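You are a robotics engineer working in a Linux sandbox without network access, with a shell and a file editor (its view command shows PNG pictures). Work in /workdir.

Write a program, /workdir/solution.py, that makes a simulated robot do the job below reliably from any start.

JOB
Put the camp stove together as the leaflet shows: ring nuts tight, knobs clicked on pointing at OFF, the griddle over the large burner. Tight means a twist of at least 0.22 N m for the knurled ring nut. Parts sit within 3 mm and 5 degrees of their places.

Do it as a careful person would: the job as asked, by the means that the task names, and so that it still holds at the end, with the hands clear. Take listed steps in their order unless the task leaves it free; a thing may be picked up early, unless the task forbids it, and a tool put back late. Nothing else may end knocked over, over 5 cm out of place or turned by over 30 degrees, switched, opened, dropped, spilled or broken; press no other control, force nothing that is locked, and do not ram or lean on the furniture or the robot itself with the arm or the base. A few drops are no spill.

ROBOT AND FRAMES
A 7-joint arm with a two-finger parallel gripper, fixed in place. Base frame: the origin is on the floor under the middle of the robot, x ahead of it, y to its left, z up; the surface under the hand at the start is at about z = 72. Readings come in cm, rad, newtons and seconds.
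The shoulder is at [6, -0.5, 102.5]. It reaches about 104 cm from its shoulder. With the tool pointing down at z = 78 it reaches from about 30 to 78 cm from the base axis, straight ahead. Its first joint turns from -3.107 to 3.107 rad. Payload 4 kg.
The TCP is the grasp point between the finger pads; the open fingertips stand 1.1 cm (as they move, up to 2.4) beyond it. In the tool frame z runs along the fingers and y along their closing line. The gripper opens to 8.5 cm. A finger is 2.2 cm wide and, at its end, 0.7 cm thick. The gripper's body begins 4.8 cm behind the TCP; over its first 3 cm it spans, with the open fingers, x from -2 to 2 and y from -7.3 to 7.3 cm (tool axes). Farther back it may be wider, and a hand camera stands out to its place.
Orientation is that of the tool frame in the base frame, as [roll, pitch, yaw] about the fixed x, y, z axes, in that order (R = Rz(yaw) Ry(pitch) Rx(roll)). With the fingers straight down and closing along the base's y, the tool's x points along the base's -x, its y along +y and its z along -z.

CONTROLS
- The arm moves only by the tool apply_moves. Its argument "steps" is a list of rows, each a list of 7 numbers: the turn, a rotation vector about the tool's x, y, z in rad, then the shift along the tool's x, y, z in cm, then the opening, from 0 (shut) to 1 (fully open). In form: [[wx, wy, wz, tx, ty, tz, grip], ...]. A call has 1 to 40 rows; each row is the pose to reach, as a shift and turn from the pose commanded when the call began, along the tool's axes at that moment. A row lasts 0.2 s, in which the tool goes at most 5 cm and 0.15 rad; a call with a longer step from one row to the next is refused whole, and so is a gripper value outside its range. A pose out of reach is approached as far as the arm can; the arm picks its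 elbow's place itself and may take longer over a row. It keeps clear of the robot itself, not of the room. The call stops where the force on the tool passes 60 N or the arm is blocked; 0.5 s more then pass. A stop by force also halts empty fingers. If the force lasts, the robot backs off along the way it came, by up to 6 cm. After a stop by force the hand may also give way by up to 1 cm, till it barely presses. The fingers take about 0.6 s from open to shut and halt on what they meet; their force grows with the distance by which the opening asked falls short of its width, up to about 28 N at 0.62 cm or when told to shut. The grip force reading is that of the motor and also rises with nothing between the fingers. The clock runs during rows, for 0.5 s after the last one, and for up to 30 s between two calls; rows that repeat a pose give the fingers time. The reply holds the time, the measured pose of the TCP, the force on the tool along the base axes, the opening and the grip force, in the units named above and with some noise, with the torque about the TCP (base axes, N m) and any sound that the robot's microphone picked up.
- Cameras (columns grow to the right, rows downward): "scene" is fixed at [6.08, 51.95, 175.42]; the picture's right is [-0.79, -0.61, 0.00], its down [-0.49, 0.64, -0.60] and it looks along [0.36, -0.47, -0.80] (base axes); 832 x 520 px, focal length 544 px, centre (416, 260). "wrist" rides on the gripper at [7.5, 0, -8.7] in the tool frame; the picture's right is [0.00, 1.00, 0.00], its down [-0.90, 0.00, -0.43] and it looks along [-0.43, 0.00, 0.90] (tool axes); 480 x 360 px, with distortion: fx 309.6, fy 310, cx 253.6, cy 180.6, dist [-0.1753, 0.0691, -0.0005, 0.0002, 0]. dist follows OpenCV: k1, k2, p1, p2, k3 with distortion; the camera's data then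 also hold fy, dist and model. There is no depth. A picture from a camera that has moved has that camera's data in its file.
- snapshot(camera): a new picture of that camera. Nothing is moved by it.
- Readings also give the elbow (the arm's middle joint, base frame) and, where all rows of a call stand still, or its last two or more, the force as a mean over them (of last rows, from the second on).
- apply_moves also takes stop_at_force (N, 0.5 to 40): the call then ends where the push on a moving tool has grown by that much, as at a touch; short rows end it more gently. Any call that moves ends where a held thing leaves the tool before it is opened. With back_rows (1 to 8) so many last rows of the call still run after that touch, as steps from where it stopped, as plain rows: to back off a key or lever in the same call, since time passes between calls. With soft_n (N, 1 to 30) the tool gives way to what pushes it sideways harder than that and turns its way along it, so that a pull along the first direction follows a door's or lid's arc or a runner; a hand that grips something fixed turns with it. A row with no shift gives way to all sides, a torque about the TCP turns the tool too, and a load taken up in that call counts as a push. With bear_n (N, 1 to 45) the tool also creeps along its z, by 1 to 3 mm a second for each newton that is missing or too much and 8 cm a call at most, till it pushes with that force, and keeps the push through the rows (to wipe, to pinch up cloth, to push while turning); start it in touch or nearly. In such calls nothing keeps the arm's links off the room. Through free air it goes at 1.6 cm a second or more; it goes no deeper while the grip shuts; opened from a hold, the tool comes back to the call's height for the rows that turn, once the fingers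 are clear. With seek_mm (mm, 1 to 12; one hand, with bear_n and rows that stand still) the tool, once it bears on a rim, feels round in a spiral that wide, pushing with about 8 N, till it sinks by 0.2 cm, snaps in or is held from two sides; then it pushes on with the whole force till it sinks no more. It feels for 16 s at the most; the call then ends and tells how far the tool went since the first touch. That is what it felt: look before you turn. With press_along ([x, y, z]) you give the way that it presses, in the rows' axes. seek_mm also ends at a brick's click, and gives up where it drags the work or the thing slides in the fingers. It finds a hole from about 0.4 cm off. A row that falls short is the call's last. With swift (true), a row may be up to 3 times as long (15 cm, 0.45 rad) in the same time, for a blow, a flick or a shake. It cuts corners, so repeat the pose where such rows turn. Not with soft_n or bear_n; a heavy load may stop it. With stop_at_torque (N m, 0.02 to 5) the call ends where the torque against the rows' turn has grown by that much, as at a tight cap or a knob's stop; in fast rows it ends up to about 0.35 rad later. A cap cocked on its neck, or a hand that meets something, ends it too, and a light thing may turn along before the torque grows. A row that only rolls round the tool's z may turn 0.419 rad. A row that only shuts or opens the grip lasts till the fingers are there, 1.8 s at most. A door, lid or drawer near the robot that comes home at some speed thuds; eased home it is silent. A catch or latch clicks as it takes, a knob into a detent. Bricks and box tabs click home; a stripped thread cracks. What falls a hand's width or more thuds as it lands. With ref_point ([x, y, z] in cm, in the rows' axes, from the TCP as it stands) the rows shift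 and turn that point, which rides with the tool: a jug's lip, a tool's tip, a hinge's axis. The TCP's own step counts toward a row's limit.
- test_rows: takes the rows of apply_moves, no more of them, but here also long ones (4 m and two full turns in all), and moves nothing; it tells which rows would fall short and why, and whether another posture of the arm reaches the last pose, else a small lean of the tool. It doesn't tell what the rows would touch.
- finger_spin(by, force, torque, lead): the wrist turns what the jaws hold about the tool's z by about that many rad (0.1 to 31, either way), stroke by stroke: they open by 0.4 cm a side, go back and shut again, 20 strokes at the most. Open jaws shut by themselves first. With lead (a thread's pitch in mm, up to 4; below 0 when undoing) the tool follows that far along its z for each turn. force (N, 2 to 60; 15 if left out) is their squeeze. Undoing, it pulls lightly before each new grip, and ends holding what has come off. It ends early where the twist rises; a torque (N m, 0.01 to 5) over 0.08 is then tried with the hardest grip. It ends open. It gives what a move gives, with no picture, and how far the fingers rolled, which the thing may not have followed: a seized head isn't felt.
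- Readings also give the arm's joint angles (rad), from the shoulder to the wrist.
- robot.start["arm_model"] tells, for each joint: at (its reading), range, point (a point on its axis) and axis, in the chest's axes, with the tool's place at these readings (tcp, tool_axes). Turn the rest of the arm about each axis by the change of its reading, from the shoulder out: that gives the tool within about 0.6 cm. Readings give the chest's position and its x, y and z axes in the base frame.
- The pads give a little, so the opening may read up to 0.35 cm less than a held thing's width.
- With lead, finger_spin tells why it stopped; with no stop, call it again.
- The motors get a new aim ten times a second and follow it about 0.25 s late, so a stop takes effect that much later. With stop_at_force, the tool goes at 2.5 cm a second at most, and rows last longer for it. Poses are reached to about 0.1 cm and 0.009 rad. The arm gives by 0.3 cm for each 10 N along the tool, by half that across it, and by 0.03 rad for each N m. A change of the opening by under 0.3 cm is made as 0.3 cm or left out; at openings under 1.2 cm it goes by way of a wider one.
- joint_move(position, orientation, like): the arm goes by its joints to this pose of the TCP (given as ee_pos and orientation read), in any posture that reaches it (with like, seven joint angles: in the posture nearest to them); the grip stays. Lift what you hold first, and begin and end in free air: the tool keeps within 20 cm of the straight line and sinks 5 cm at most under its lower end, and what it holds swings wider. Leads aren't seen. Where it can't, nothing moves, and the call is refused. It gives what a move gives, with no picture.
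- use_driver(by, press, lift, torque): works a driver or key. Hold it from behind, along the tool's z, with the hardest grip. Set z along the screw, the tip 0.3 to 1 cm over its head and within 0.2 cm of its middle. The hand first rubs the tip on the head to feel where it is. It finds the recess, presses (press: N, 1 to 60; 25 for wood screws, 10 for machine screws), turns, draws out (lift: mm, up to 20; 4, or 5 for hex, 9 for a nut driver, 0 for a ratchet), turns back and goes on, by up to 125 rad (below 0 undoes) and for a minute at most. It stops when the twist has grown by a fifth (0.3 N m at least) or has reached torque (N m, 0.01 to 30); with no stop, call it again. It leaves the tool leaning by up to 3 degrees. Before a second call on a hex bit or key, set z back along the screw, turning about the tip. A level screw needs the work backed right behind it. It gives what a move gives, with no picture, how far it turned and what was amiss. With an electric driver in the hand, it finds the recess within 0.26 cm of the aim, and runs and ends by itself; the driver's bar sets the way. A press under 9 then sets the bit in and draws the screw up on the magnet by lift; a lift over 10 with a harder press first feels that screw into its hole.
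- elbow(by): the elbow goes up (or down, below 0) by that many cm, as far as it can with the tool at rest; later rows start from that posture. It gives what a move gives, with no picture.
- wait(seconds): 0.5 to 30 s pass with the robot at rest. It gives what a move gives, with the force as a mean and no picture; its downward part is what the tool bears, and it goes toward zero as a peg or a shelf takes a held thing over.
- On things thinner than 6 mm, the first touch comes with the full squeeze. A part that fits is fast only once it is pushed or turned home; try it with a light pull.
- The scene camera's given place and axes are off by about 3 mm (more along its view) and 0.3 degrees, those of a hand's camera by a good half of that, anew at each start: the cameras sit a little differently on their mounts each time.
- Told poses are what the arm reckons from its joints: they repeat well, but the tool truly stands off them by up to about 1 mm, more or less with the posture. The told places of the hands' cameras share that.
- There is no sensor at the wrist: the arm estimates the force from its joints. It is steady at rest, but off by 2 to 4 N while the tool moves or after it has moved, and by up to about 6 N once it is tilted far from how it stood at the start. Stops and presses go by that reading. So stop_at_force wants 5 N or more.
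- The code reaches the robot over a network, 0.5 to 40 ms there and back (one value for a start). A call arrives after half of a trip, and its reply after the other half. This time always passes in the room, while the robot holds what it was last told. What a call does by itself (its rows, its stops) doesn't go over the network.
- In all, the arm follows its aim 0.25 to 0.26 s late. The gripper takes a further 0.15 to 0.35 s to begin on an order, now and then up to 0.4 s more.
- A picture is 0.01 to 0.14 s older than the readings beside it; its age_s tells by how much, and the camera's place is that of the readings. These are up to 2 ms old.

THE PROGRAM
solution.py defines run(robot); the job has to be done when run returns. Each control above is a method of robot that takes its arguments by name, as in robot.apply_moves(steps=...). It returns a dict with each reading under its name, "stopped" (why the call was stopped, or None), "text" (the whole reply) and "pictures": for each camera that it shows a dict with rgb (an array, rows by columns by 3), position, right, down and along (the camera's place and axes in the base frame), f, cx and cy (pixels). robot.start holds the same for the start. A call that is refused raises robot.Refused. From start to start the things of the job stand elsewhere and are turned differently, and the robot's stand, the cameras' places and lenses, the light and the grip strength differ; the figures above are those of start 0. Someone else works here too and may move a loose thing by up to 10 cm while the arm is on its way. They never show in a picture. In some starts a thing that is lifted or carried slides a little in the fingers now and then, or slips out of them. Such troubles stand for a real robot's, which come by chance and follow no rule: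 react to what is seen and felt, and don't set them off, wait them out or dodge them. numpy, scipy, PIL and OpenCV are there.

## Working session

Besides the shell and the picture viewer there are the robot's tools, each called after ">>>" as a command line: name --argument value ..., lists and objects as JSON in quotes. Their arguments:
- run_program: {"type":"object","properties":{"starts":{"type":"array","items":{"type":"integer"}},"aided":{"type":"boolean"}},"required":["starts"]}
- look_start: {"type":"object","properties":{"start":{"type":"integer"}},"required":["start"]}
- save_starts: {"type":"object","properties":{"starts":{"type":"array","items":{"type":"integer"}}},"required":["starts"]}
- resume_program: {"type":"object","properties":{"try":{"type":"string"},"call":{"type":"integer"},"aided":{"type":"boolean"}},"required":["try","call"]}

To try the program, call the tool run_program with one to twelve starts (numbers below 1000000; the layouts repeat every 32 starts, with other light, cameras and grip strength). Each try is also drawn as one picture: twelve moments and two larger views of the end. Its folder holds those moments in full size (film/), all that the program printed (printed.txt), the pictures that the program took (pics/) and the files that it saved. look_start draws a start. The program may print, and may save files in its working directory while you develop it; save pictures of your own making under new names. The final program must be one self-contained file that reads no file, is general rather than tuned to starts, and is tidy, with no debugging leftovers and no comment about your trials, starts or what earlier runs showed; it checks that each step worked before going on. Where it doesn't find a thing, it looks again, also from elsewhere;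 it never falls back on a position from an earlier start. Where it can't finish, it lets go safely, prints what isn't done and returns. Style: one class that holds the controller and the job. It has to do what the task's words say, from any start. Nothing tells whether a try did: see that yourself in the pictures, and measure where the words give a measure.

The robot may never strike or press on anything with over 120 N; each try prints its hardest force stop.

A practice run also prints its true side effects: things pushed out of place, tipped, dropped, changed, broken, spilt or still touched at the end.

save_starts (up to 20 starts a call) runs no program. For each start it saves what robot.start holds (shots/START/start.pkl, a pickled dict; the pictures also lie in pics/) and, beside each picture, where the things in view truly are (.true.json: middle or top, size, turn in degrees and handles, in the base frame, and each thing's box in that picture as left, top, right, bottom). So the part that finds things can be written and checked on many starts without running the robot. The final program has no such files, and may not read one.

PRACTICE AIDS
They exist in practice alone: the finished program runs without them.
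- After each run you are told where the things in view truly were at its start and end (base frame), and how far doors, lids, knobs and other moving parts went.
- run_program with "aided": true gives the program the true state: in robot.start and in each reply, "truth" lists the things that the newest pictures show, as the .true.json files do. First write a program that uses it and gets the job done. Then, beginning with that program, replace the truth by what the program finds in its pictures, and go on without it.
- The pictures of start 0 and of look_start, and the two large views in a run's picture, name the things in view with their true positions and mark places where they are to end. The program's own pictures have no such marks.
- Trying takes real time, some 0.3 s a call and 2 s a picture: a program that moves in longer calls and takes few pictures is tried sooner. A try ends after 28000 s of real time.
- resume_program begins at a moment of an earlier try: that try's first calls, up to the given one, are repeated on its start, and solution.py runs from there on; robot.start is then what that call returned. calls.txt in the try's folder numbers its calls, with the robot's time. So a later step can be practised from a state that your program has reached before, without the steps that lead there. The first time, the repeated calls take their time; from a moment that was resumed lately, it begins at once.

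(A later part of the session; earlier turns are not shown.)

```bash
cd /workdir && cat tools/t25.py; cat tools/build.py; cat tools/dbg.py; cat tools/s.py; cat tools/ed.py
```

```text
exec(open('/workdir/tools/h.py').read())
for run in sys.argv[1:]:
    C=pickle.load(open(f'/workdir/runs/{run}/meta.pkl','rb'))['calls']
    R={int(l[1:5]):l.split('spin ')[1].split()[0] for l in open(f'/workdir/runs/{run}/log.txt') if '] spin ' in l}
    def roll(c):
        p=shift(*c[3]); p[:3,:3]=Rotation.from_euler('xyz',c[4]).as_matrix(); return float(roll_of(p))
    print(run,' | '.join(f'{roll(C[i-1]):.2f}(q{C[i-1][5][6]:.2f}) {R[c[0]]} {roll(c):.2f}(e{c[5][2]:.2f})' for i,c in enumerate(C) if c[1]=='finger_spin'))
"""build.py [final | dbg | resume RUN STEP]"""
import sys, glob, pickle, base64
src=''.join(open(f).read() for f in sorted(glob.glob('/workdir/src/[0-8]*.py')))
mode=sys.argv[1] if len(sys.argv)>1 else 'dbg'
if mode!='final':
    dbg=open('/workdir/tools/dbg.py').read()
    if mode=='resume':
        n,state=pickle.load(open(f'/workdir/runs/{sys.argv[2]}/meta.pkl','rb'))['step'+sys.argv[3]]
        dbg=dbg.replace('_RESUME = None',f'_RESUME = ({n}, {base64.b64encode(state)!r}, {int(sys.argv[4]) if sys.argv[4:] else 99})'); print('resume at call',n)
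    import os
    src+=dbg+(open(os.environ['X']).read() if os.environ.get('X') else '')
compile(src,'solution.py','exec')
open('/workdir/solution.py','w').write(src)


# ================================================================== PRACTICE WRAPPER (not in the final file)
import pickle as _pk, time as _tm, io as _io, sys as _sys, base64 as _b64, traceback as _tb
np.set_printoptions(precision=2, suppress=True, linewidth=200)
_KINDS = {k.name: k for k in ROUND_KINDS + [SHORT_SHIELD, LONG_SHIELD]}
_G = SimpleNamespace(n=0, t=0.0, meta={}, job=None, truth=[], stack=[], fits=[])
_RESUME = None
_SKIP = False
class _P(_pk.Pickler):
    def persistent_id(self, o):
        return o.name if isinstance(o, SimpleNamespace) and any(o is k for k in _KINDS.values()) else None
class _U(_pk.Unpickler):
    def persistent_load(self, n): return _KINDS[n]
def _strip(p): return SimpleNamespace(**{k: v for k, v in vars(p).items() if k != 'views'})
def _state(j):
    d = {k: v for k, v in vars(j).items() if k not in ('robot', 'steps', 'survey', 'hints')}
    d['shields'], d['fitted'] = ([_strip(p) for p in d[k]] for k in ('shields', 'fitted'))
    if j.held is not None: d['held'] = SimpleNamespace(**{**vars(j.held), 'part': _strip(j.held.part)})
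    b = _io.BytesIO(); _P(b).dump(d); return b.getvalue()
_LOG = open('log.txt', 'w', buffering=1); _SHORT = []
def _log(*a):
    print(f'[{_G.n:4d} {_G.t:6.1f}]', *a, file=_LOG)
    if a[0] in ('MISHAP in', 'CRASH', 'SKIP', 'REFUSED'): _SHORT.append(f'{_G.n} s{len(_G.job.fitted)} ' + ' '.join(map(str, a[:4]))[:110])
def _d(a, b):
    m = inverse(a) @ b
    return f'{m[:3,3]} {np.degrees(rotvec_of(m)).round(1)}'
class _Robot:
    def __init__(s, r): s.r = r; s.start = r.start; s.Refused = r.Refused
    def __getattr__(s, name):
        f = getattr(s.r, name)
        def call(**kw):
            try: r = f(**kw)
            except s.r.Refused as e:
                _log('REFUSED', name, str(e)[:200]); raise
            _G.n += 1; _G.t = r.get('time', _G.t)
            if name == 'snapshot':
                j = _G.job; _G.truth = r.get('truth') or []
                _G.meta[_G.n] = dict(tool=j.tool, width=j.width, mount=j.mount, where='/'.join(_G.stack), truth=_G.truth, state=_state(j) if j.leaflet is not None else None)
            else:
                st = r.get('stopped'); _G.last = r
                _G.meta.setdefault('calls', []).append((_G.n, name, '/'.join(_G.stack), r.get('ee_pos'), r.get('orientation'), r.get('joint angles'), r.get('ft_force'), st))
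                if st and 'left the tool' in st: _log('SLIP', _G.job.held and _G.job.held.kind.name, 'tool', r['ee_pos'], 'since grip %.1f' % (_G.t - _G.grip[0]), 'moved', np.array(r['ee_pos']) - _G.grip[1])
                if _G.job.held is None: _G.grip = _G.t, np.array(r['ee_pos'])
                if st and 'as much as was asked' not in st: _log('STOP', name, st[:260], 'w', r.get('width'), 'F', r.get('ft_force'))
                if r.get('heard'): _log('HEARD', r['heard'], '/'.join(_G.stack))
                if any('out of reach' in k for k in r): _log('OUT OF REACH', '/'.join(_G.stack), r['ee_pos'], r['joint angles'])
                if name == 'finger_spin': _log('spin', r.get('fingers rolled'), r['ee_pos'], r['torque'], 'w', r['width'], 'q', r['joint angles'])
            return r
        return call
def _true(kind, pose):
    key = {'ring nut': 'nut', 'griddle': 'griddle'}.get(kind.name, kind.name)
    c = [t for t in _G.truth if key in t['name']]
    if not c: return ''
    t = min(c, key=lambda t: np.hypot(*(np.array(t['centre'][:2]) - pose[:2, 3])))
    return f"TRUE d{np.array(t['centre'])-carry(pose, UP*kind.height/2)} tilt {t['tilt']} yaw {t['yaw']}/{math.degrees(yaw_of(pose)):.0f}"
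_fit = fit
def fit(views, outline, pose, *a, **k):
    f = _fit(views, outline, pose, *a, **k); f.start = pose; _G.fits.append(f); return f
def _fs(f): return f'm{f.match:.2f} s{f.seen:.2f} {_d(f.start, f.pose)}'
def _wrap(name, after=None):
    f = getattr(StoveAssembler, name, None)
    if f is None: return
    def g(self, *a, **k):
        _G.stack.append(name); n0 = len(_G.fits); t0 = _tm.process_time()
        before = SimpleNamespace(held=None if self.held is None else self.held.pose, arg=getattr(a[0], 'pose', None) if a else None)
        try: r = f(self, *a, **k)
        except RuntimeError as e:
            if not getattr(e, 'told', 0): _log('MISHAP in', '/'.join(_G.stack), ':', e, '|', [_fs(x) for x in _G.fits[n0:][-2:]]); _log('   last', _G.last.get('stopped'), 'F', _G.last.get('ft_force'), 'T', _G.last.get('torque'), 'w', self.width, 'miss', _d(_G.goal, self.tool), 'q', self.joints); e.told = 1
            raise
        finally: _G.stack.pop()
        if after: after(self, a, r, _G.fits[n0:], before, _tm.process_time() - t0)
        return r
    setattr(StoveAssembler, name, g)
def _pol(p): v = to_polar(p); return f'r{v[0]:.0f} az{math.degrees(v[1]):.0f} roll{v[3]:.2f} lean{np.degrees(v[4:]).round()}'
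def _survey(j, a, r, F, b, dt):
    _log('survey cpu %.0f' % dt, 'stove', j.stove[:3, 3], round(math.degrees(yaw_of(j.stove)), 1), 'mount', _d(np.eye(4), j.mount), 'rack', j.rack[:2, 3], round(math.degrees(yaw_of(j.rack))), 'leaflet', j.leaflet[:2, 3], round(math.degrees(yaw_of(j.leaflet))))
    L = j.loose_parts(); _log('   ', len(L), [(p.kind.name, *p.pose[:2, 3].round(1).tolist()) for p in L])
_wrap('survey', _survey)
for _n in ('find_stove', 'find_rack', 'find_leaflet'): _wrap(_n, lambda j, a, r, F, b, dt, n=_n: _log(n, np.array([f.match * f.seen ** .5 for f in F[:8]])))
_agree = agreement
def agreement(views, outline, poses, blur):
    r = _agree(views, outline, poses, blur)
    if len(poses) == 169 and _G.stack[-1:] == ['find_rack']: _log('  gap %.2f' % (r.max() / len(views)))
    return r
_wrap('calibrate', lambda j, a, r, F, b, dt: _log('calibrate', [round(f.match, 2) for f in F[-3:]]))
_wrap('plan', lambda j, a, r, F, b, dt: _log('  plan', _pol(a[0].pose @ r.pose), 'room %.2f' % clearance(a[0].pose @ r.pose, hand_spheres(r.opening), j.solids([a[0]])), 'cpu %.1f' % dt))
_wrap('confirm', lambda j, a, r, F, b, dt: F and _log('  confirm', f'm{max(f.match for f in F[-5:]):.2f} s{F[-1].seen:.2f}', _d(b.arg, a[0].pose), _true(a[0].kind, a[0].pose)))
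_wrap('measure_shield', lambda j, a, r, F, b, dt: _log('  shield', _pol(j.tool), _fs(F[-1]), _d(a[1], a[0].pose), _true(a[0].kind, a[0].pose)))
_wrap('pick', lambda j, a, r, F, b, dt: _log('  picked w', j.width, [round(f.match, 2) for f in F[-2:]], 'vs plan', _d(j.held.grasp.held, j.held.pose), 'free', _d(j.held.pose, getattr(j.held, 'seen', j.held).pose)))
_wrap('check_hold', lambda j, a, r, F, b, dt: _log('  hold', 'SLID' if not alike(j.held.pose, b.held, 1e-3, 1) else '', ' | '.join(f'm{f.match:.2f}'  for f in F), _d(b.held, j.held.pose) if j.held.pose is not b.held else '', 'w', j.width, _true(j.held.kind, j.tool @ j.held.pose)))
_wrap('follow_stove', lambda j, a, r, F, b, dt: _log('  follow', _pol(j.tool), ' | '.join(_fs(f) for f in F[-2:])))
_wrap('press_down', lambda j, a, r, F, b, dt: _log('  press', a[1], 'gap %.2f' % r[0], 'xy', (j.tool - a[0])[:2, 3], 'stopped' if r[1]['stopped'] else 'no stop', r[1]['ft_force']))
_wrap('sits_at', lambda j, a, r, F, b, dt: _log('  seat', r, ' | '.join(_fs(f) for f in F[-3:]), _true(a[0].kind, a[1])))
_hunt = hunt
def hunt(views, kind, *a):
    f = _hunt(views, kind, *a)
    _log('  stray hunt', kind.name, f and 'm%.2f t%.0f %s' % (f.match, math.degrees(tilt_of(f.pose)), (f.pose @ kind.middle)[:3, 3]), f and _true(kind, f.pose)); return f
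_wrap('plan_rest', lambda j, a, r, F, b, dt: _log('  rest', _pol(r), 'part tilt %.0f' % math.degrees(tilt_of(r @ j.held.pose)), 'cpu %.1f' % dt))
for _n in ('put_on', 'tighten', 'recover', 'find', 'look_at', 'sweep', 'set_down', 'find_stray', 'find_shield', 'unwind', 'lower', 'snap_on'): _wrap(_n)
_send = StoveAssembler.send
def _sd(self, poses, **k): _G.goal = poses[-1]; return _send(self, poses, **k)
StoveAssembler.send = _sd
_fit_part = StoveAssembler.fit_part
def _fp(self, step):
    _log('STEP', len(self.fitted), step.kind.name)
    _G.meta[f'step{len(self.fitted)}'] = (_G.n, _state(self)); _pk.dump(_G.meta, open('meta.pkl', 'wb'))
    try: return _fit_part(self, step)
    except RuntimeError as e:
        if not _SKIP: raise
        _log('SKIP', step.kind.name, e); self.fitted.append(SimpleNamespace(kind=step.kind, pose=self.stove @ step.seat))
StoveAssembler.fit_part = _fp
def run(robot):
    j = _G.job = StoveAssembler(_Robot(robot))
    if _RESUME:
        _G.n = _RESUME[0]; vars(j).update(_U(_io.BytesIO(_b64.b64decode(_RESUME[1]))).load())
        j.survey = lambda: None
        global leaflet_steps
        rest = leaflet_steps()[len(j.fitted):][:_RESUME[2]]; leaflet_steps = lambda: rest
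    try: j.run()
    except Exception: _log('CRASH', _tb.format_exc()[-90:]); _tb.print_exc(file=_LOG)
    _log('END fitted', len(j.fitted), 'cpu %.0f' % _tm.process_time())
    print(*_SHORT[:5], f'fitted {len(j.fitted)}, {len(_SHORT)} notes', sep='\n')
    _pk.dump(_G.meta, open('meta.pkl', 'wb'))
# s.py RUNPREFIX : summary of mishaps and of the key numbers
import sys,glob,re
for d in sorted(glob.glob(f'/workdir/runs/{sys.argv[1]}*')):
    L=open(d+'/log.txt').read().split('\n'); print('==',d.split('/')[-1],L[-2][:60]); step=''; k=0
    for l in L:
        if 'STEP' in l: step=l.split('STEP')[1].strip()
        if any(w in l for w in ('MISHAP','SLIP','thud','crack','CRASH','REFUSED','stray')) and 'was stopped: stopped in row' not in l or ('STOP a' in l and 'left the tool' not in l):
            k+=1
            if k<int(sys.argv[2] if sys.argv[2:] else 8): print('  ',step,l[:190])
def sub(f,a,b):
    s=open(f).read(); assert s.count(a)==1,(f,a,s.count(a)); open(f,'w').write(s.replace(a,b))
def between(f,a,b,new):
    s=open(f).read(); assert s.count(a)==1,(f,a,s.count(a)); i=s.index(a); j=s.index(b,i) if b else len(s); open(f,'w').write(s[:i]+new+s[j:])
G,O,H,V,F,S,T,J=['/workdir/src/'+n+'.py' for n in '10_geometry 20_outlines 25_hand 30_vision 35_fixtures 40_space 45_steps 50_job'.split()]
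D='/workdir/tools/dbg.py'
```

```bash
cd /workdir && sed -n 420,770p src/50_job.py
```

```text
        found = refine_part([view], part.kind, part.pose)
        if found.seen < 0.3:
            return
        rivals = [other for other in sightings if overlap(other, part) and other.kind is not part.kind
                  and other.match > found.match + 0.1]
        self.forget(part)
        if found.match < 0.3 or rivals:
            self.sightings += [other for other in sightings if overlap(other, part)]
            raise RuntimeError(f'the {part.kind.name} is not where it was')
        if part.kind.symmetry:
            period = 2 * PI / part.kind.symmetry
            found.pose = found.pose @ turn(z=period * round((yaw_of(part.pose) - yaw_of(found.pose)) / period))
        part.pose, part.weight = found.pose, 10.0
        self.sightings.append(part)

    # -------------------------------------------------------------- holding

    def approach(self, part, step):
        """Brings the open hand before a part, looking at it again on the way; returns the grasp."""
        try:
            grasp = self.plan(part, step)
        except RuntimeError:
            self.confirm(part, self.look_at(part.pose[:3, 3], 25.0, 0.0, 0.0))
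            grasp = self.plan(part, step)
        for _ in range(3):
            self.opening = grasp.opening
            self.travel(backed(part.pose @ grasp.pose, [9.0])[0])
            self.confirm(part, self.look(), wide=True)
            grasp = self.plan(part, step)
            if alike(backed(part.pose @ grasp.pose, [9.0])[0], self.tool, 2.0, 0.3):
                break
        self.move(backed(part.pose @ grasp.pose, [2.4])[0])
        self.confirm(part, self.look())
        return grasp

    def pick(self, part, step=None):
        """Takes a part up, with a grasp that suits its step if there is one."""
        self.failed.append(part.pose)
        grasp = self.approach(part, step)
        goal = self.failed[-1] = part.pose @ grasp.pose
        self.move(backed(goal, [2.1])[0])
        if part is not self.stray:
            self.forget(part)
        self.lost = part.pose[:3, 3]
        self.send(backed(goal, (1.7, 1.3, 0.9, 0.6, 0.35, 0.15, 0.0, 0.0)), stop_at_force=8.0)
        if not alike(self.tool, goal, 0.25, 0.04):
            raise RuntimeError(f'the fingers met something on their way to the {part.kind.name}')
        self.set_jaws(max(grasp.width - 0.8, 0.0))
        if not max(0.5 * grasp.width, grasp.width - 0.4) < self.width < grasp.width + 0.35:
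            raise RuntimeError(f'the fingers did not close on the {part.kind.name}')
        self.failed.pop()
        self.held = SimpleNamespace(kind=part.kind, pose=grasp.held, grasp=grasp, width=self.width, part=part)
        if part.kind.family == 'shield':
            self.send(backed(self.aim, np.arange(1, 9) * 0.4))
        else:
            self.lift()

    def lift(self):
        """Takes the held part off its support and measures how it sits between the pads."""
        held, stray = self.held, self.held.part is self.stray
        outline = held.outline = held.kind.body if stray or held.kind is GRIDDLE else held.kind.outline
        if stray or held.kind is GRIDDLE or tilt_of(held.grasp.pose @ held.grasp.held) > 0.05:
            self.move(lifted(self.aim, [3.0])[0], 1.0)
            held.seen = self.fit_held(self.look(), held.pose, True)
            held.pose = held.seen.pose if held.seen.match > 0.4 else held.pose
            return
        view = self.look()
        guesses = [held.part.pose, *(self.tool @ turn(z=a) @ held.pose for a in np.linspace(-0.1, 0.1, 11))]
        found = fit([view], outline, ranked([view], outline, guesses)[0], (0.3, 0.3, 0.02, 0.01, 0.01, 0.1), 5.0)
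        if found.match > 0.3 and found.seen > 0.15:
            held.pose = inverse(self.tool) @ found.pose
        held.seen = self.fit_held(view, held.pose)
        self.move(lifted(self.aim, [2.0])[0], 1.0)

    def holding(self):
        return self.held is not None and self.width > max(0.5 * self.held.width, self.held.width - 0.4)

    def fit_held(self, view, pose, search=False):
        """Fits the held part, which can slide and turn between the pads; the pose is in the tool frame."""
        pads = shift(z=fingertip(self.width) - 0.6)
        outline, guess = placed(inverse(pads) @ pose, self.held.outline), self.tool @ pads
        if search:
            spans = (0, 0.9, 0.1), (1, 0.12, 0.12), (2, 0.9, 0.15), (4, 0.2, 0.05)
            guess = ranked([view], outline, poses_around(guess, *spans))[0]
        found = fit([view], outline, guess, (0.2, 0.08, 0.2, 0.03, 0.05, 0.01))
        found.pose = inverse(self.tool) @ found.pose @ inverse(pads) @ pose
        return found

    def check_hold(self, view):
        """Makes sure that the part is still held, and measures it anew if it has slid."""
        held = self.held
        if not self.holding():
            raise RuntimeError(f'the {held.kind.name} has slipped out')
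        if held.kind.family == 'shield':
            return
        seen = held.seen
        found = max((self.fit_held(view, seen.pose, search) for search in (False, True)), key=lambda f: f.match)
        before, now = (project(view, carry(self.tool @ pose, held.outline[:, :3]))
                       for pose in (seen.pose, found.pose))
        trusted = found.match > max(0.35, 0.6 * seen.match) and found.seen > 0.15
        if trusted and np.linalg.norm(now - before, axis=1).mean() > 2.5:
            held.pose, held.seen = found.pose @ inverse(seen.pose) @ held.pose, found
        if tilt_of(inverse(held.grasp.held) @ held.pose) > MOST_SAG:
            raise RuntimeError(f'the {held.kind.name} has turned in the fingers')
        if held.kind is KNOB:
            found = fit([view], KNOB.marks, self.tool @ held.pose, (0.3, 0.3, 0, 0, 0, 0.2))
            if found.match > 0.6:
                held.pose = held.pose @ turn(z=yaw_of(inverse(self.tool @ held.pose) @ found.pose))

    def let_go(self):
        """Opens the fingers round the held part, and returns the pose in which it is left."""
        pose, opening, self.held = self.tool @ self.held.pose, self.held.grasp.opening, None
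        self.set_jaws(opening)
        return pose

    def set_down(self):
        """Puts a shield back, and another part on a free patch of the table, as upright as the hand can get it."""
        held = self.held
        shield = held.kind.family == 'shield'
        goal = held.part.pose @ inverse(held.pose) if shield else self.plan_rest()
        self.travel(lifted(goal, [3.5])[0])
        for aside in (0.0, 0.25, -0.25, 0.5, -0.5, 0.0) if shield else (0.0,):
            self.move(lifted(goal @ shift(y=aside), [3.5])[0])
            if self.press_down(goal @ shift(y=aside), 6.0, 0.2)[0] < SLOT_DEPTH - 0.3:
                break
        self.lost = self.let_go()[:3, 3]
        self.move(backed(self.aim, [6.0])[0], 2.0)

    def plan_rest(self):
        """The tool pose for set_down."""
        held, solids = self.held, self.solids()
        upright = inverse(held.pose)
        axis = np.cross(upright[:3, 2], -UP)
        axis /= np.linalg.norm(axis) + 1e-9
        tilts, yaws = (grid.ravel() for grid in np.meshgrid(np.radians(np.arange(0, 81, 5)), ALL_YAWS))
        poses = np.array([turn(z=yaw) @ turn(*axis * tilt) @ upright for tilt, yaw in zip(tilts, yaws)])
        touch = lowest(poses, part_spheres(held.kind, held.pose))
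        drops = np.maximum(touch + 0.15 - lowest(poses, hand_spheres(held.grasp.opening)), 0)
        poses[:, 2, 3] += drops - touch
        spots = [shift(*around_arm(radius, azimuth, TABLE_Z))
                 for radius in np.arange(44, 73, 4) for azimuth in np.arange(-1.3, 1.31, 0.08)]
        probe = np.array([[0.0, 0.0, 1.0, held.kind.radius + 3.0 * (tilt_of(upright) < 2.3)]])
        spots = [spot for spot in spots if inside(self.table, spot[:3, 3]) > 10 and clearance(spot, probe, solids) > 3]
        best, least = None, np.inf
        for rank, spot in enumerate(sorted(spots, key=lambda spot: apart(spot, self.tool))[::2]):
            costs = pose_costs(spot @ poses, held.grasp.opening, near(solids, spot), TABLE_Z)
            costs += 6 * tilts + drops + 0.03 * apart(spot, self.tool)
            if costs.min() < least:
                best, least = spot @ poses[costs.argmin()], costs.min()
            if least < 1.5 + rank / 2:
                break
        if best is None:
            raise RuntimeError(f'there is no room to put the {held.kind.name} down')
        return best

    # -------------------------------------------------------------- fitting

    def follow_stove(self, step, view):
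        """The seat of a step as a view shows it."""
        kind = self.held.kind
        view = copy_of(view)
        if kind is not SUPPORT and kind.family != 'shield':
            shape = np.vstack([circle(kind.radius, z)[:, :3] for z in (0, kind.height)])
            blank_out(view, carry(self.tool @ self.held.pose, shape))
        if fit([view], STOVE_SHELL, self.stove, (0.1, 0.1, 0.02, 0, 0, 0.005)).match < 0.22:
            self.find_stove(self.views_round(self.stove))
            raise RuntimeError('the stove is not where it was')
        seat = self.stove @ step.seat
        if step.guide is not None:
            found = fit([view], step.guide, seat, (0.1, 0.1, 0, 0, 0, 0), 4.0)
            if found.match > 0.5 and found.seen > 0.5:
                inward = (seat - found.pose)[:3, 3]
                return shift(*inward * min(1.0, step.play / (np.linalg.norm(inward) + 1e-9))) @ found.pose
        return seat

    def put_on(self, step):
        """Carries the held part over its place and lowers it home."""
        kind, grasp, part = step.kind, self.held.grasp, self.held.part
        seat = self.stove @ step.seat
        poses, costs = self.placings(step, seat, self.held.pose, grasp.opening)
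        if np.isinf(costs.min()):
            raise RuntimeError(f'the {kind.name} cannot be put on as it is held')
        spin = turn(z=step.yaws[np.argmin(costs + 0.05 * np.abs(roll_of(poses) - roll_of(self.tool)))])
        goal = seat @ spin @ inverse(self.held.pose)
        aside = goal[:3, 0] * (1, 1, 0) * (0.0 if step.guide is None or kind is SUPPORT else -0.9 * kind.radius)
        self.travel(lifted(shift(*aside) @ goal, [8.0])[0])
        view = self.look()
        self.check_hold(view)
        seat = self.follow_stove(step, view) @ spin
        self.lower(step, seat)
        if kind is KNOB:
            self.snap_on(seat)
        self.lost = self.let_go()[:3, 3]
        if kind is NUT:
            self.tighten(seat, NUT_TRAVEL)
        self.move(backed(self.aim, [6.0])[0], 2.0)
        if kind is not NUT and kind is not KNOB and not self.sits_at(step, seat, part):
            raise RuntimeError(f'the {kind.name} is not in its place')
        part.pose = seat

    def lower(self, step, seat):
        """Lowers the held part till it rests on its seat; where it catches, tries again close by."""
        for offset in SEARCH_OFFSETS:
            for _ in range(3):
                hover = lifted(seat @ shift(*offset) @ inverse(self.held.pose), [step.hover])[0]
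                self.move(hover)
                self.check_hold(self.look())
                goal = seat @ shift(*offset) @ inverse(self.held.pose)
                if alike(lifted(goal, [step.hover])[0], hover, 0.1, 0.03):
                    break
            self.move(lifted(goal, [step.hover])[0])
            if self.press_down(goal, step.force)[0] < step.slack:
                return
            self.move(lifted(self.aim, [0.5])[0], 1.0)
        raise RuntimeError(f'the {step.kind.name} does not go home')

    def point_knob(self, seat):
        """Turns the held knob about its axis till it points as it should."""
        self.check_hold(self.look())
        pose = self.aim @ self.held.pose
        error = wrap(yaw_of(seat) - yaw_of(pose))
        if abs(error) > 0.02:
            self.move(pose @ turn(z=error) @ inverse(self.held.pose))

    def snap_on(self, seat):
        """Presses the knob till it clicks, or holds against a light pull."""
        self.point_knob(seat)
        goal = shift(z=(seat - self.aim @ self.held.pose)[2, 3]) @ self.aim
        for force in (28.0, 36.0):
            if 'snap' in str(self.press_down(goal, force, force / 20)[1].get('heard')):
                return
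            self.move(goal, 1.0)
            if self.send(lifted(goal, np.arange(1, 7) * 0.1), stop_at_force=6.0)['stopped']:
                return
        raise RuntimeError('the knob does not click')

    def spin(self, **options):
        """Turns the nut with the fingers; returns how far that takes it down, and whether it came tight."""
        reply = self.read(self.robot.finger_spin(lead=math.copysign(NUT_LEAD, options['by']), **options))
        self.aim = self.tool
        if self.width < 2 * NUT.radius + 0.5:
            self.set_jaws(self.opening)
        return abs(reply['fingers rolled']) * NUT_LEAD / (20 * PI), 'torque asked' in (reply['stopped'] or '')

    def tighten(self, seat, height):
        """Runs a nut down its post from a height till it is tight.

        Each turn starts with the wrist at one end of its best half turn. A nut that should be down
        is first eased, since the twist is felt only as it rises; one that jams on the way is undone.
        """
        self.opening, tight = 2 * NUT.radius + 1.4, False
        for _ in range(8):
            upright = tool_pose(azimuth_of(seat[:3, 3]) + math.copysign(PI / 2, self.joints[6]))
            level = max(height, 0.0) + WALLS['nut'][0] + fingertip(2 * NUT.radius)
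            self.travel(shift(*seat[:3, 3]) @ shift(z=level) @ upright)
            if height < 0.05:
                self.spin(by=-1.5, force=40.0)
            way, tight = self.spin(by=11.0, force=20.0, torque=NUT_TORQUE)
            height -= way
            if tight:
                break
        if tight and height > 0.3:
            self.spin(by=-min((NUT_TRAVEL - height) / NUT_LEAD * 20 * PI + 3.0, 31.0), force=30.0)
        if not tight or height > 0.3:
            raise RuntimeError('the ring nut does not come tight')

    def sits_at(self, step, seat, part):
        """Looks whether the part that was let go sits in its place."""
        if step.kind.family == 'shield':
            return self.measure_shield(part, seat) and in_place(step, seat, part.pose)
        views = []
        for roll in (None, -1.3, 1.3):
            views.append(self.look() if roll is None else self.look_at(seat[:3, 3], 20.0, 0.4, roll))
            found = fit(views, step.kind.outline, seat, (0.15, 0.15, 0.1, 0.02, 0.02, 0.1), 5.0)
            if found.match > 0.35 and alike(found.pose, seat, 0.27, 0.08):
                return True
        return False

    # -------------------------------------------------------------- the whole job

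    def recover(self):
        """Gets the hand empty and clear after a mishap."""
        if self.holding():
            self.move(lifted(self.aim, [3.0])[0], 1.0)
            self.set_down()
            return
        if self.held is not None:
            self.lost, self.held = (self.tool @ self.held.pose)[:3, 3], None
        elif self.opening < self.width:
            self.set_jaws(self.width + 1.4)
        self.move(backed(self.aim, [4.0])[0], 2.0)

    def work_on(self, step, part):
        """Does what a part needs next, and tells whether it is fitted then; a fallen one is first stood up."""
        seat = self.stove @ step.seat
        if step.kind is NUT and apart(part.pose, seat) < 0.5 and tilt_of(part.pose) < 0.2:
            self.lost = seat[:3, 3]
            self.tighten(seat, min(part.pose[2, 3] - seat[2, 3], NUT_TRAVEL))
            self.move(backed(self.aim, [6.0])[0], 2.0)
        elif step.kind is KNOB or not in_place(step, seat, part.pose):
            if part is self.stray:
                self.pick(part)
                self.set_down()
                return False
            self.pick(part, step)
            self.put_on(step)
        return True

    def fit_part(self, step):
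        """Tries a step till its part is in place."""
        self.failed, self.lost, trouble = [], None, None
        for _ in range(ATTEMPTS):
            try:
                if trouble is not None:
                    self.recover()
                    trouble = None
                part = self.find_shield(step) if step.kind.family == 'shield' else self.find(step.kind)
                if part is None:
                    trouble = f'no {step.kind.name} was found'
                    break
                if self.work_on(step, part):
                    self.forget(part)
                    self.shields = [other for other in self.shields if other is not part]
                    self.fitted.append(part)
                    return
            except (RuntimeError, self.robot.Refused) as error:
                trouble = error
        raise RuntimeError(trouble or f'the {step.kind.name} does not stay upright')

    def run(self):
        steps = leaflet_steps()
        try:
            self.survey()
            while steps:
                self.fit_part(steps[0])
                steps.pop(0)
        except (RuntimeError, self.robot.Refused) as trouble:
            print(f'Stopped, because {trouble}. Not fitted:', ', '.join(step.kind.name for step in steps))
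            with contextlib.suppress(RuntimeError, self.robot.Refused):
                self.recover()
        with contextlib.suppress(RuntimeError, self.robot.Refused):
            self.move(lifted(self.aim, [max(0.0, 108.0 - self.aim[2, 3])])[0])


def run(robot):
    StoveAssembler(robot).run()
```

```bash
cd /workdir && ls runs | tail -20; python3 tools/t25.py $(ls runs | grep ^028); grep -n "spin\|STEP 2\|STEP 3\|STEP 4\|SLIP\|MISHAP" runs/028_start18/log.txt | cut -c1-200 | head -40
```

```text
026_start1
026_start10
026_start11
026_start14
026_start16
026_start3
026_start5
026_start6
026_start7
026_start9
027_start1
027_start10
027_start17
027_start18
027_start20
027_start8
028_start1
028_start17
028_start18
028_start20
028_start1 -1.57(q-1.49) 10.996 3.13(e0.64) | -1.57(q-1.40) 10.996 3.13(e0.67) | -1.57(q-1.37) 10.996 3.14(e0.67) | -1.58(q-1.36) 4.573 -2.41(e0.46) | 1.57(q1.44) -1.501 3.05(e-0.74) | 3.05(q2.42) 6.388 -0.30(e0.05) | -1.57(q-1.18) 10.996 3.14(e0.75) | 1.58(q1.53) 10.996 3.13(e0.84) | -1.57(q-1.21) 10.996 3.13(e0.74) | -1.58(q-1.29) 4.573 -2.26(e0.50)
028_start17 -1.57(q-1.50) 10.996 3.14(e0.64) | -1.57(q-1.40) 10.996 3.13(e0.61) | -1.56(q-1.41) 10.996 3.13(e0.61) | -1.57(q-1.41) 4.398 -2.38(e0.41) | 1.57(q1.28) -1.501 3.06(e-0.83) | 3.06(q2.41) 5.411 0.73(e-0.30) | 1.57(q1.16) 10.996 3.13(e0.70) | -1.57(q-1.34) 10.996 3.14(e0.68) | -1.57(q-1.35) 10.996 3.13(e0.68) | -1.57(q-1.35) 4.573 -2.54(e0.53)
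028_start18 -1.58(q-1.64) 10.996 3.14(e0.58) | -1.57(q-1.44) 10.996 -3.14(e0.60) | -1.57(q-1.43) 10.996 3.13(e0.62) | -1.57(q-1.41) 4.381 -2.27(e0.39) | 1.57(q1.29) 0.017 1.35(e-0.33) | 1.57(q1.31) 10.996 3.14(e0.71) | 1.57(q1.35) 10.996 3.14(e0.73) | -1.57(q-1.32) 10.996 3.14(e0.69) | -1.57(q-1.35) 5.061 -0.45(e-0.02)
028_start20 -1.56(q-1.11) 10.996 3.14(e0.94) | -1.56(q-1.03) 10.996 3.14(e0.96) | -1.57(q-1.00) 10.996 3.14(e0.96) | -1.57(q-0.98) 4.451 -2.32(e0.75) | 1.57(q1.69) -1.501 3.07(e-0.53) | 3.07(q2.48) 6.388 -0.23(e0.29) | -1.57(q-1.01) 10.996 3.13(e0.92) | 1.57(q1.71) 10.996 3.13(e1.03) | -1.57(q-0.94) 10.996 3.14(e0.92) | -1.57(q-1.04) 4.468 -2.25(e0.67)
31:[  77  144.4] STEP 2 ring nut
41:[  95  219.6] spin 10.996 [34.13, 44.39, 80.65] [0.26, 0.2, 0.02] w 5.0 q [1.347, 0.82, 0.578, 1.56, -0.517, 0.909, -2.737]
42:[  97  271.5] spin 10.996 [34.15, 44.36, 80.38] [0.29, 0.31, -0.09] w 4.88 q [1.358, 0.833, 0.6, 1.56, -0.546, 0.918, -2.705]
43:[  99  323.2] spin 10.996 [34.18, 44.42, 80.07] [0.25, 0.05, -0.01] w 4.88 q [1.365, 0.846, 0.618, 1.552, -0.562, 0.93, -2.716]
44:[ 101  356.1] STOP finger_spin the twist at the wrist rose to the torque asked for w 4.88 F [0.5, -0.7, 0.8]
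45:[ 101  356.1] spin 4.381 [34.18, 44.4, 79.98] [0.12, 0.2, -0.15] w 4.88 q [1.236, 0.799, 0.389, 1.559, -0.367, 0.852, -1.979]
46:[ 101  356.1] MISHAP in put_on/tighten : test: spin cut off | []
50:[ 121  419.5] STOP finger_spin the twist at the wrist rose to the torque asked for w 5.08 F [-0.1, -0.9, 0.1]
51:[ 121  419.5] spin 0.017 [34.11, 44.47, 80.02] [0.2, 0.08, -0.01] w 5.08 q [0.81, 0.813, -0.328, 1.532, 0.314, 0.846, 1.11]
52:[ 122  421.2] STEP 3 ring nut
62:[ 140  483.5] spin 10.996 [44.36, 34.21, 80.63] [0.19, 0.07, -0.01] w 5.08 q [1.138, 0.845, 0.714, 1.593, -0.649, 0.962, -2.618]
63:[ 140  483.5] MISHAP in put_on/tighten : test: spin cut off | []
67:[ 160  575.7] spin 10.996 [44.36, 34.25, 80.31] [0.29, 0.1, -0.18] w 5.08 q [1.147, 0.852, 0.73, 1.602, -0.67, 0.956, -2.602]
68:[ 162  628.5] spin 10.996 [44.38, 34.25, 80.15] [0.28, 0.19, 0.15] w 5.05 q [1.134, 0.846, 0.695, 1.6, -0.635, 0.937, -2.632]
69:[ 164  672.3] STOP finger_spin the twist at the wrist rose to the torque asked for w 5.0 F [-0.4, -0.7, 0.4]
70:[ 164  672.3] spin 5.061 [44.38, 34.24, 79.97] [0.18, 0.1, -0.08] w 5.0 q [0.717, 0.763, -0.021, 1.585, 0.031, 0.798, -0.473]
71:[ 165  674.0] STEP 4 large burner cup
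143:[ 284  835.0] SLIP pan support tool [22.79, 79.2, 89.26] since grip 3.7 moved [0.03 0.03 8.83]
145:[ 284  835.0] MISHAP in put_on : a move was stopped: stopped in row 6: the held thing left the tool; the commanded pose is now the measured one | []
202:[ 386 1002.3] SLIP griddle tool [17.45, 51.07, 84.38] since grip 3.9 moved [0.08 0.04 8.68]
204:[ 386 1002.3] MISHAP in put_on : a move was stopped: stopped in row 6: the held thing left the tool; the commanded pose is now the measured one | []
232:[ 446 1128.7] MISHAP in put_on/lower/press_down : a move was stopped: test slip | []
242:[ 464 1158.1] MISHAP in pick : a move was stopped: test slip | ['m0.68 s0.79 [ 0.01 -0.21 -0.  ] [-1.8  0.   0.2]', 'm0.56 s0.81 [-0.02 -0.02  0.01] [-0.1  0.  -0.8]']
266:[ 510 1243.1] MISHAP in put_on/lower : test: put it back | []
```

```bash
cd /workdir && python3 tools/t25.py $(ls runs | grep ^023) | cut -c1-330; grep -n "spin\b\|finger_spin" tmp/src_023/50_job.py; grep -n "def tighten" -A22 tmp/src_023/50_job.py
```

```text
023_start137 -0.41(q-0.55) 12.497 -0.34(e-0.17) | -0.40(q-0.51) 12.497 -0.33(e-0.14) | -0.40(q-0.50) 12.497 -0.33(e-0.15) | -0.40(q-0.50) 0.367 -0.82(e-0.01) | -0.55(q-0.56) 12.497 -0.49(e-0.05) | -0.55(q-0.57) 12.497 -0.49(e-0.06) | -0.55(q-0.57) 12.497 -0.49(e-0.05) | -0.55(q-0.57) 0.192 -0.80(e0.04)
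023_start138 -0.46(q-0.52) 12.497 2.75(e0.84) | -0.45(q-0.48) 12.497 2.75(e0.84) | -0.45(q-0.46) 12.497 2.76(e0.83) | -0.46(q-0.47) 0.192 -0.72(e0.06) | -0.31(q-0.43) 12.497 2.88(e0.73) | -0.31(q-0.44) 12.497 2.89(e0.71) | -0.32(q-0.45) 12.497 2.89(e0.72) | -0.32(q-0.45) 0.192 -0.68(e-0.03)
023_start139 -0.27(q-0.37) 12.497 2.93(e0.63) | -0.26(q-0.38) 12.497 2.94(e0.63) | -0.27(q-0.39) 12.497 2.94(e0.63) | -0.27(q-0.39) 0.367 -0.72(e-0.04) | -0.40(q-0.45) 12.497 2.81(e0.73) | -0.40(q-0.46) 12.497 2.80(e0.74) | -0.41(q-0.46) 12.497 2.80(e0.73) | -0.41(q-0.46) 0.192 -0.78(e0.03)
023_start140 -0.13(q-0.04) 12.497 3.07(e0.78) | -0.13(q-0.16) 12.497 3.08(e0.75) | -0.13(q-0.18) 12.497 3.08(e0.75) | -0.12(q-0.18) 0.367 -0.54(e0.04) | -0.40(q-0.31) 12.497 2.81(e0.92) | -0.40(q-0.33) 12.497 2.81(e0.90) | -0.40(q-0.33) 12.497 2.81(e0.90) | -0.40(q-0.33) 0.733 -0.15(e0.00)
023_start141 0.13(q-0.53) 12.497 -2.95(e0.72) | 0.12(q0.00) 12.497 -2.95(e0.76) | 0.13(q0.04) 12.497 -2.96(e0.77) | 0.13(q0.06) 0.471 0.65(e-0.21) | 0.54(q0.45) 12.497 -2.52(e0.74) | 0.54(q0.45) 12.497 -2.54(e0.75) | 0.54(q0.44) 12.497 -2.53(e0.74) | 0.54(q0.43) 0.192 0.19(e0.01)
023_start142 0.44(q-0.41) 12.497 -2.64(e0.59) | 0.44(q0.19) 12.497 -2.64(e0.63) | 0.44(q0.22) 12.497 -2.63(e0.64) | 0.44(q0.22) 0.559 0.87(e-0.33) | 0.52(q0.34) 12.497 -2.55(e0.71) | 0.51(q0.36) 12.497 -2.56(e0.70) | 0.51(q0.36) 12.497 -2.56(e0.71) | 0.52(q0.36) 0.192 0.18(e-0.06)
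023_start143 0.29(q0.38) 12.497 -2.79(e0.82) | 0.30(q0.25) 12.497 -2.78(e0.80) | 0.29(q0.23) 12.497 -2.79(e0.78) | 0.30(q0.22) 2.618 -1.48(e0.42) | -0.57(q-0.46) 12.497 2.63(e0.92) | -0.57(q-0.48) 12.497 2.65(e0.91) | -0.57(q-0.49) 12.497 2.65(e0.89) | -0.57(q-0.49) 3.159 -0.87(e0.16)
023_start144 -0.07(q-0.14) 12.497 -3.14(e0.75) | -0.07(q-0.17) 12.497 3.13(e0.76) | -0.06(q-0.15) 12.497 3.14(e0.77) | -0.07(q-0.17) 0.192 -0.43(e0.02) | -0.42(q-0.52) 12.497 2.79(e0.76) | -0.42(q-0.50) 12.497 2.79(e0.76) | -0.43(q-0.51) 12.497 2.77(e0.77) | -0.42(q-0.50) 0.384 -1.02(e0.09)
023_start145 -0.50(q-0.65) 12.497 2.70(e0.73) | -0.51(q-0.55) 12.497 2.70(e0.74) | -0.50(q-0.53) 12.497 2.70(e0.75) | -0.50(q-0.53) 0.384 -1.04(e0.10) | 0.17(q0.06) 12.497 -2.91(e0.66) | 0.16(q-0.00) 12.497 -2.92(e0.64) | 0.17(q-0.01) 12.497 -2.91(e0.62) | 0.16(q-0.02) 0.192 -0.17(e-0.13)
023_start146 -0.49(q-0.37) 12.497 -0.42(e-0.04) | -0.49(q-0.49) 12.497 -0.43(e-0.09) | -0.49(q-0.53) 12.497 -0.42(e-0.09) | -0.49(q-0.56) 0.192 -0.74(e-0.01) | -0.47(q-0.48) 12.497 -0.41(e-0.04) | -0.47(q-0.49) 12.497 -0.40(e-0.05) | -0.47(q-0.49) 12.497 -0.41(e-0.05) | -0.47(q-0.49) 0.384 -0.98(e0.11)
120:        poses = np.array([standing(*target, azimuth) @ turn(y=-inward) @ camera_pose(distance + more, slant, roll, spin)
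121:                          for more, inward, spin in options])
525:        spin = turn(z=step.yaws[np.argmin(costs + 0.05 * np.abs(roll_of(poses) - roll_of(self.tool)))])
526:        goal = seat @ spin @ inverse(self.held.pose)
531:        seat = self.follow_stove(step, view) @ spin
587:            reply = self.read(self.robot.finger_spin(by=12.5, force=20.0, torque=NUT_TORQUE, lead=NUT_LEAD))
596:            self.read(self.robot.finger_spin(by=-turned - 3.0, force=30.0, lead=-NUT_LEAD))
580:    def tighten(self, seat):
581-        """Runs the nut down its post till it is tight; one that jams on the way is undone."""
582-        opening, turned, tight = self.opening, 0.0, False
583-        upright = tool_pose(azimuth_of(seat[:3, 3]) + float(np.clip(roll_of(self.tool), -2, 2)))
584-        for _ in range(8):
585-            height = max(NUT_TRAVEL - turned / (2 * PI) * NUT_LEAD / 10, 0.0) + WALLS['nut'][0]
586-            self.move(shift(*seat[:3, 3]) @ shift(z=height + fingertip(2 * NUT.radius)) @ upright, 1.0)
587-            reply = self.read(self.robot.finger_spin(by=12.5, force=20.0, torque=NUT_TORQUE, lead=NUT_LEAD))
588-            self.aim, turned = self.tool, turned + reply['fingers rolled']
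589-            tight = 'torque asked' in (reply['stopped'] or '')
590-            if tight:
591-                break
592-            if self.width < 2 * NUT.radius + 0.5:
593-                self.set_jaws(opening)
594-        jammed = tight and turned < NUT_TRAVEL / NUT_LEAD * 10 * 2 * PI * 0.7
595-        if jammed:
596-            self.read(self.robot.finger_spin(by=-turned - 3.0, force=30.0, lead=-NUT_LEAD))
597-            self.aim = self.tool
598-        if jammed or not tight:
599-            self.set_jaws(opening)
600-            raise RuntimeError('the ring nut does not come tight')
601-
602-    def check_seat(self, step, seat):
```

```bash
cd /workdir && python3 tools/build.py dbg && rm -rf tmp/src_029 && cp -r src tmp/src_029
```

```text
(no output)
```

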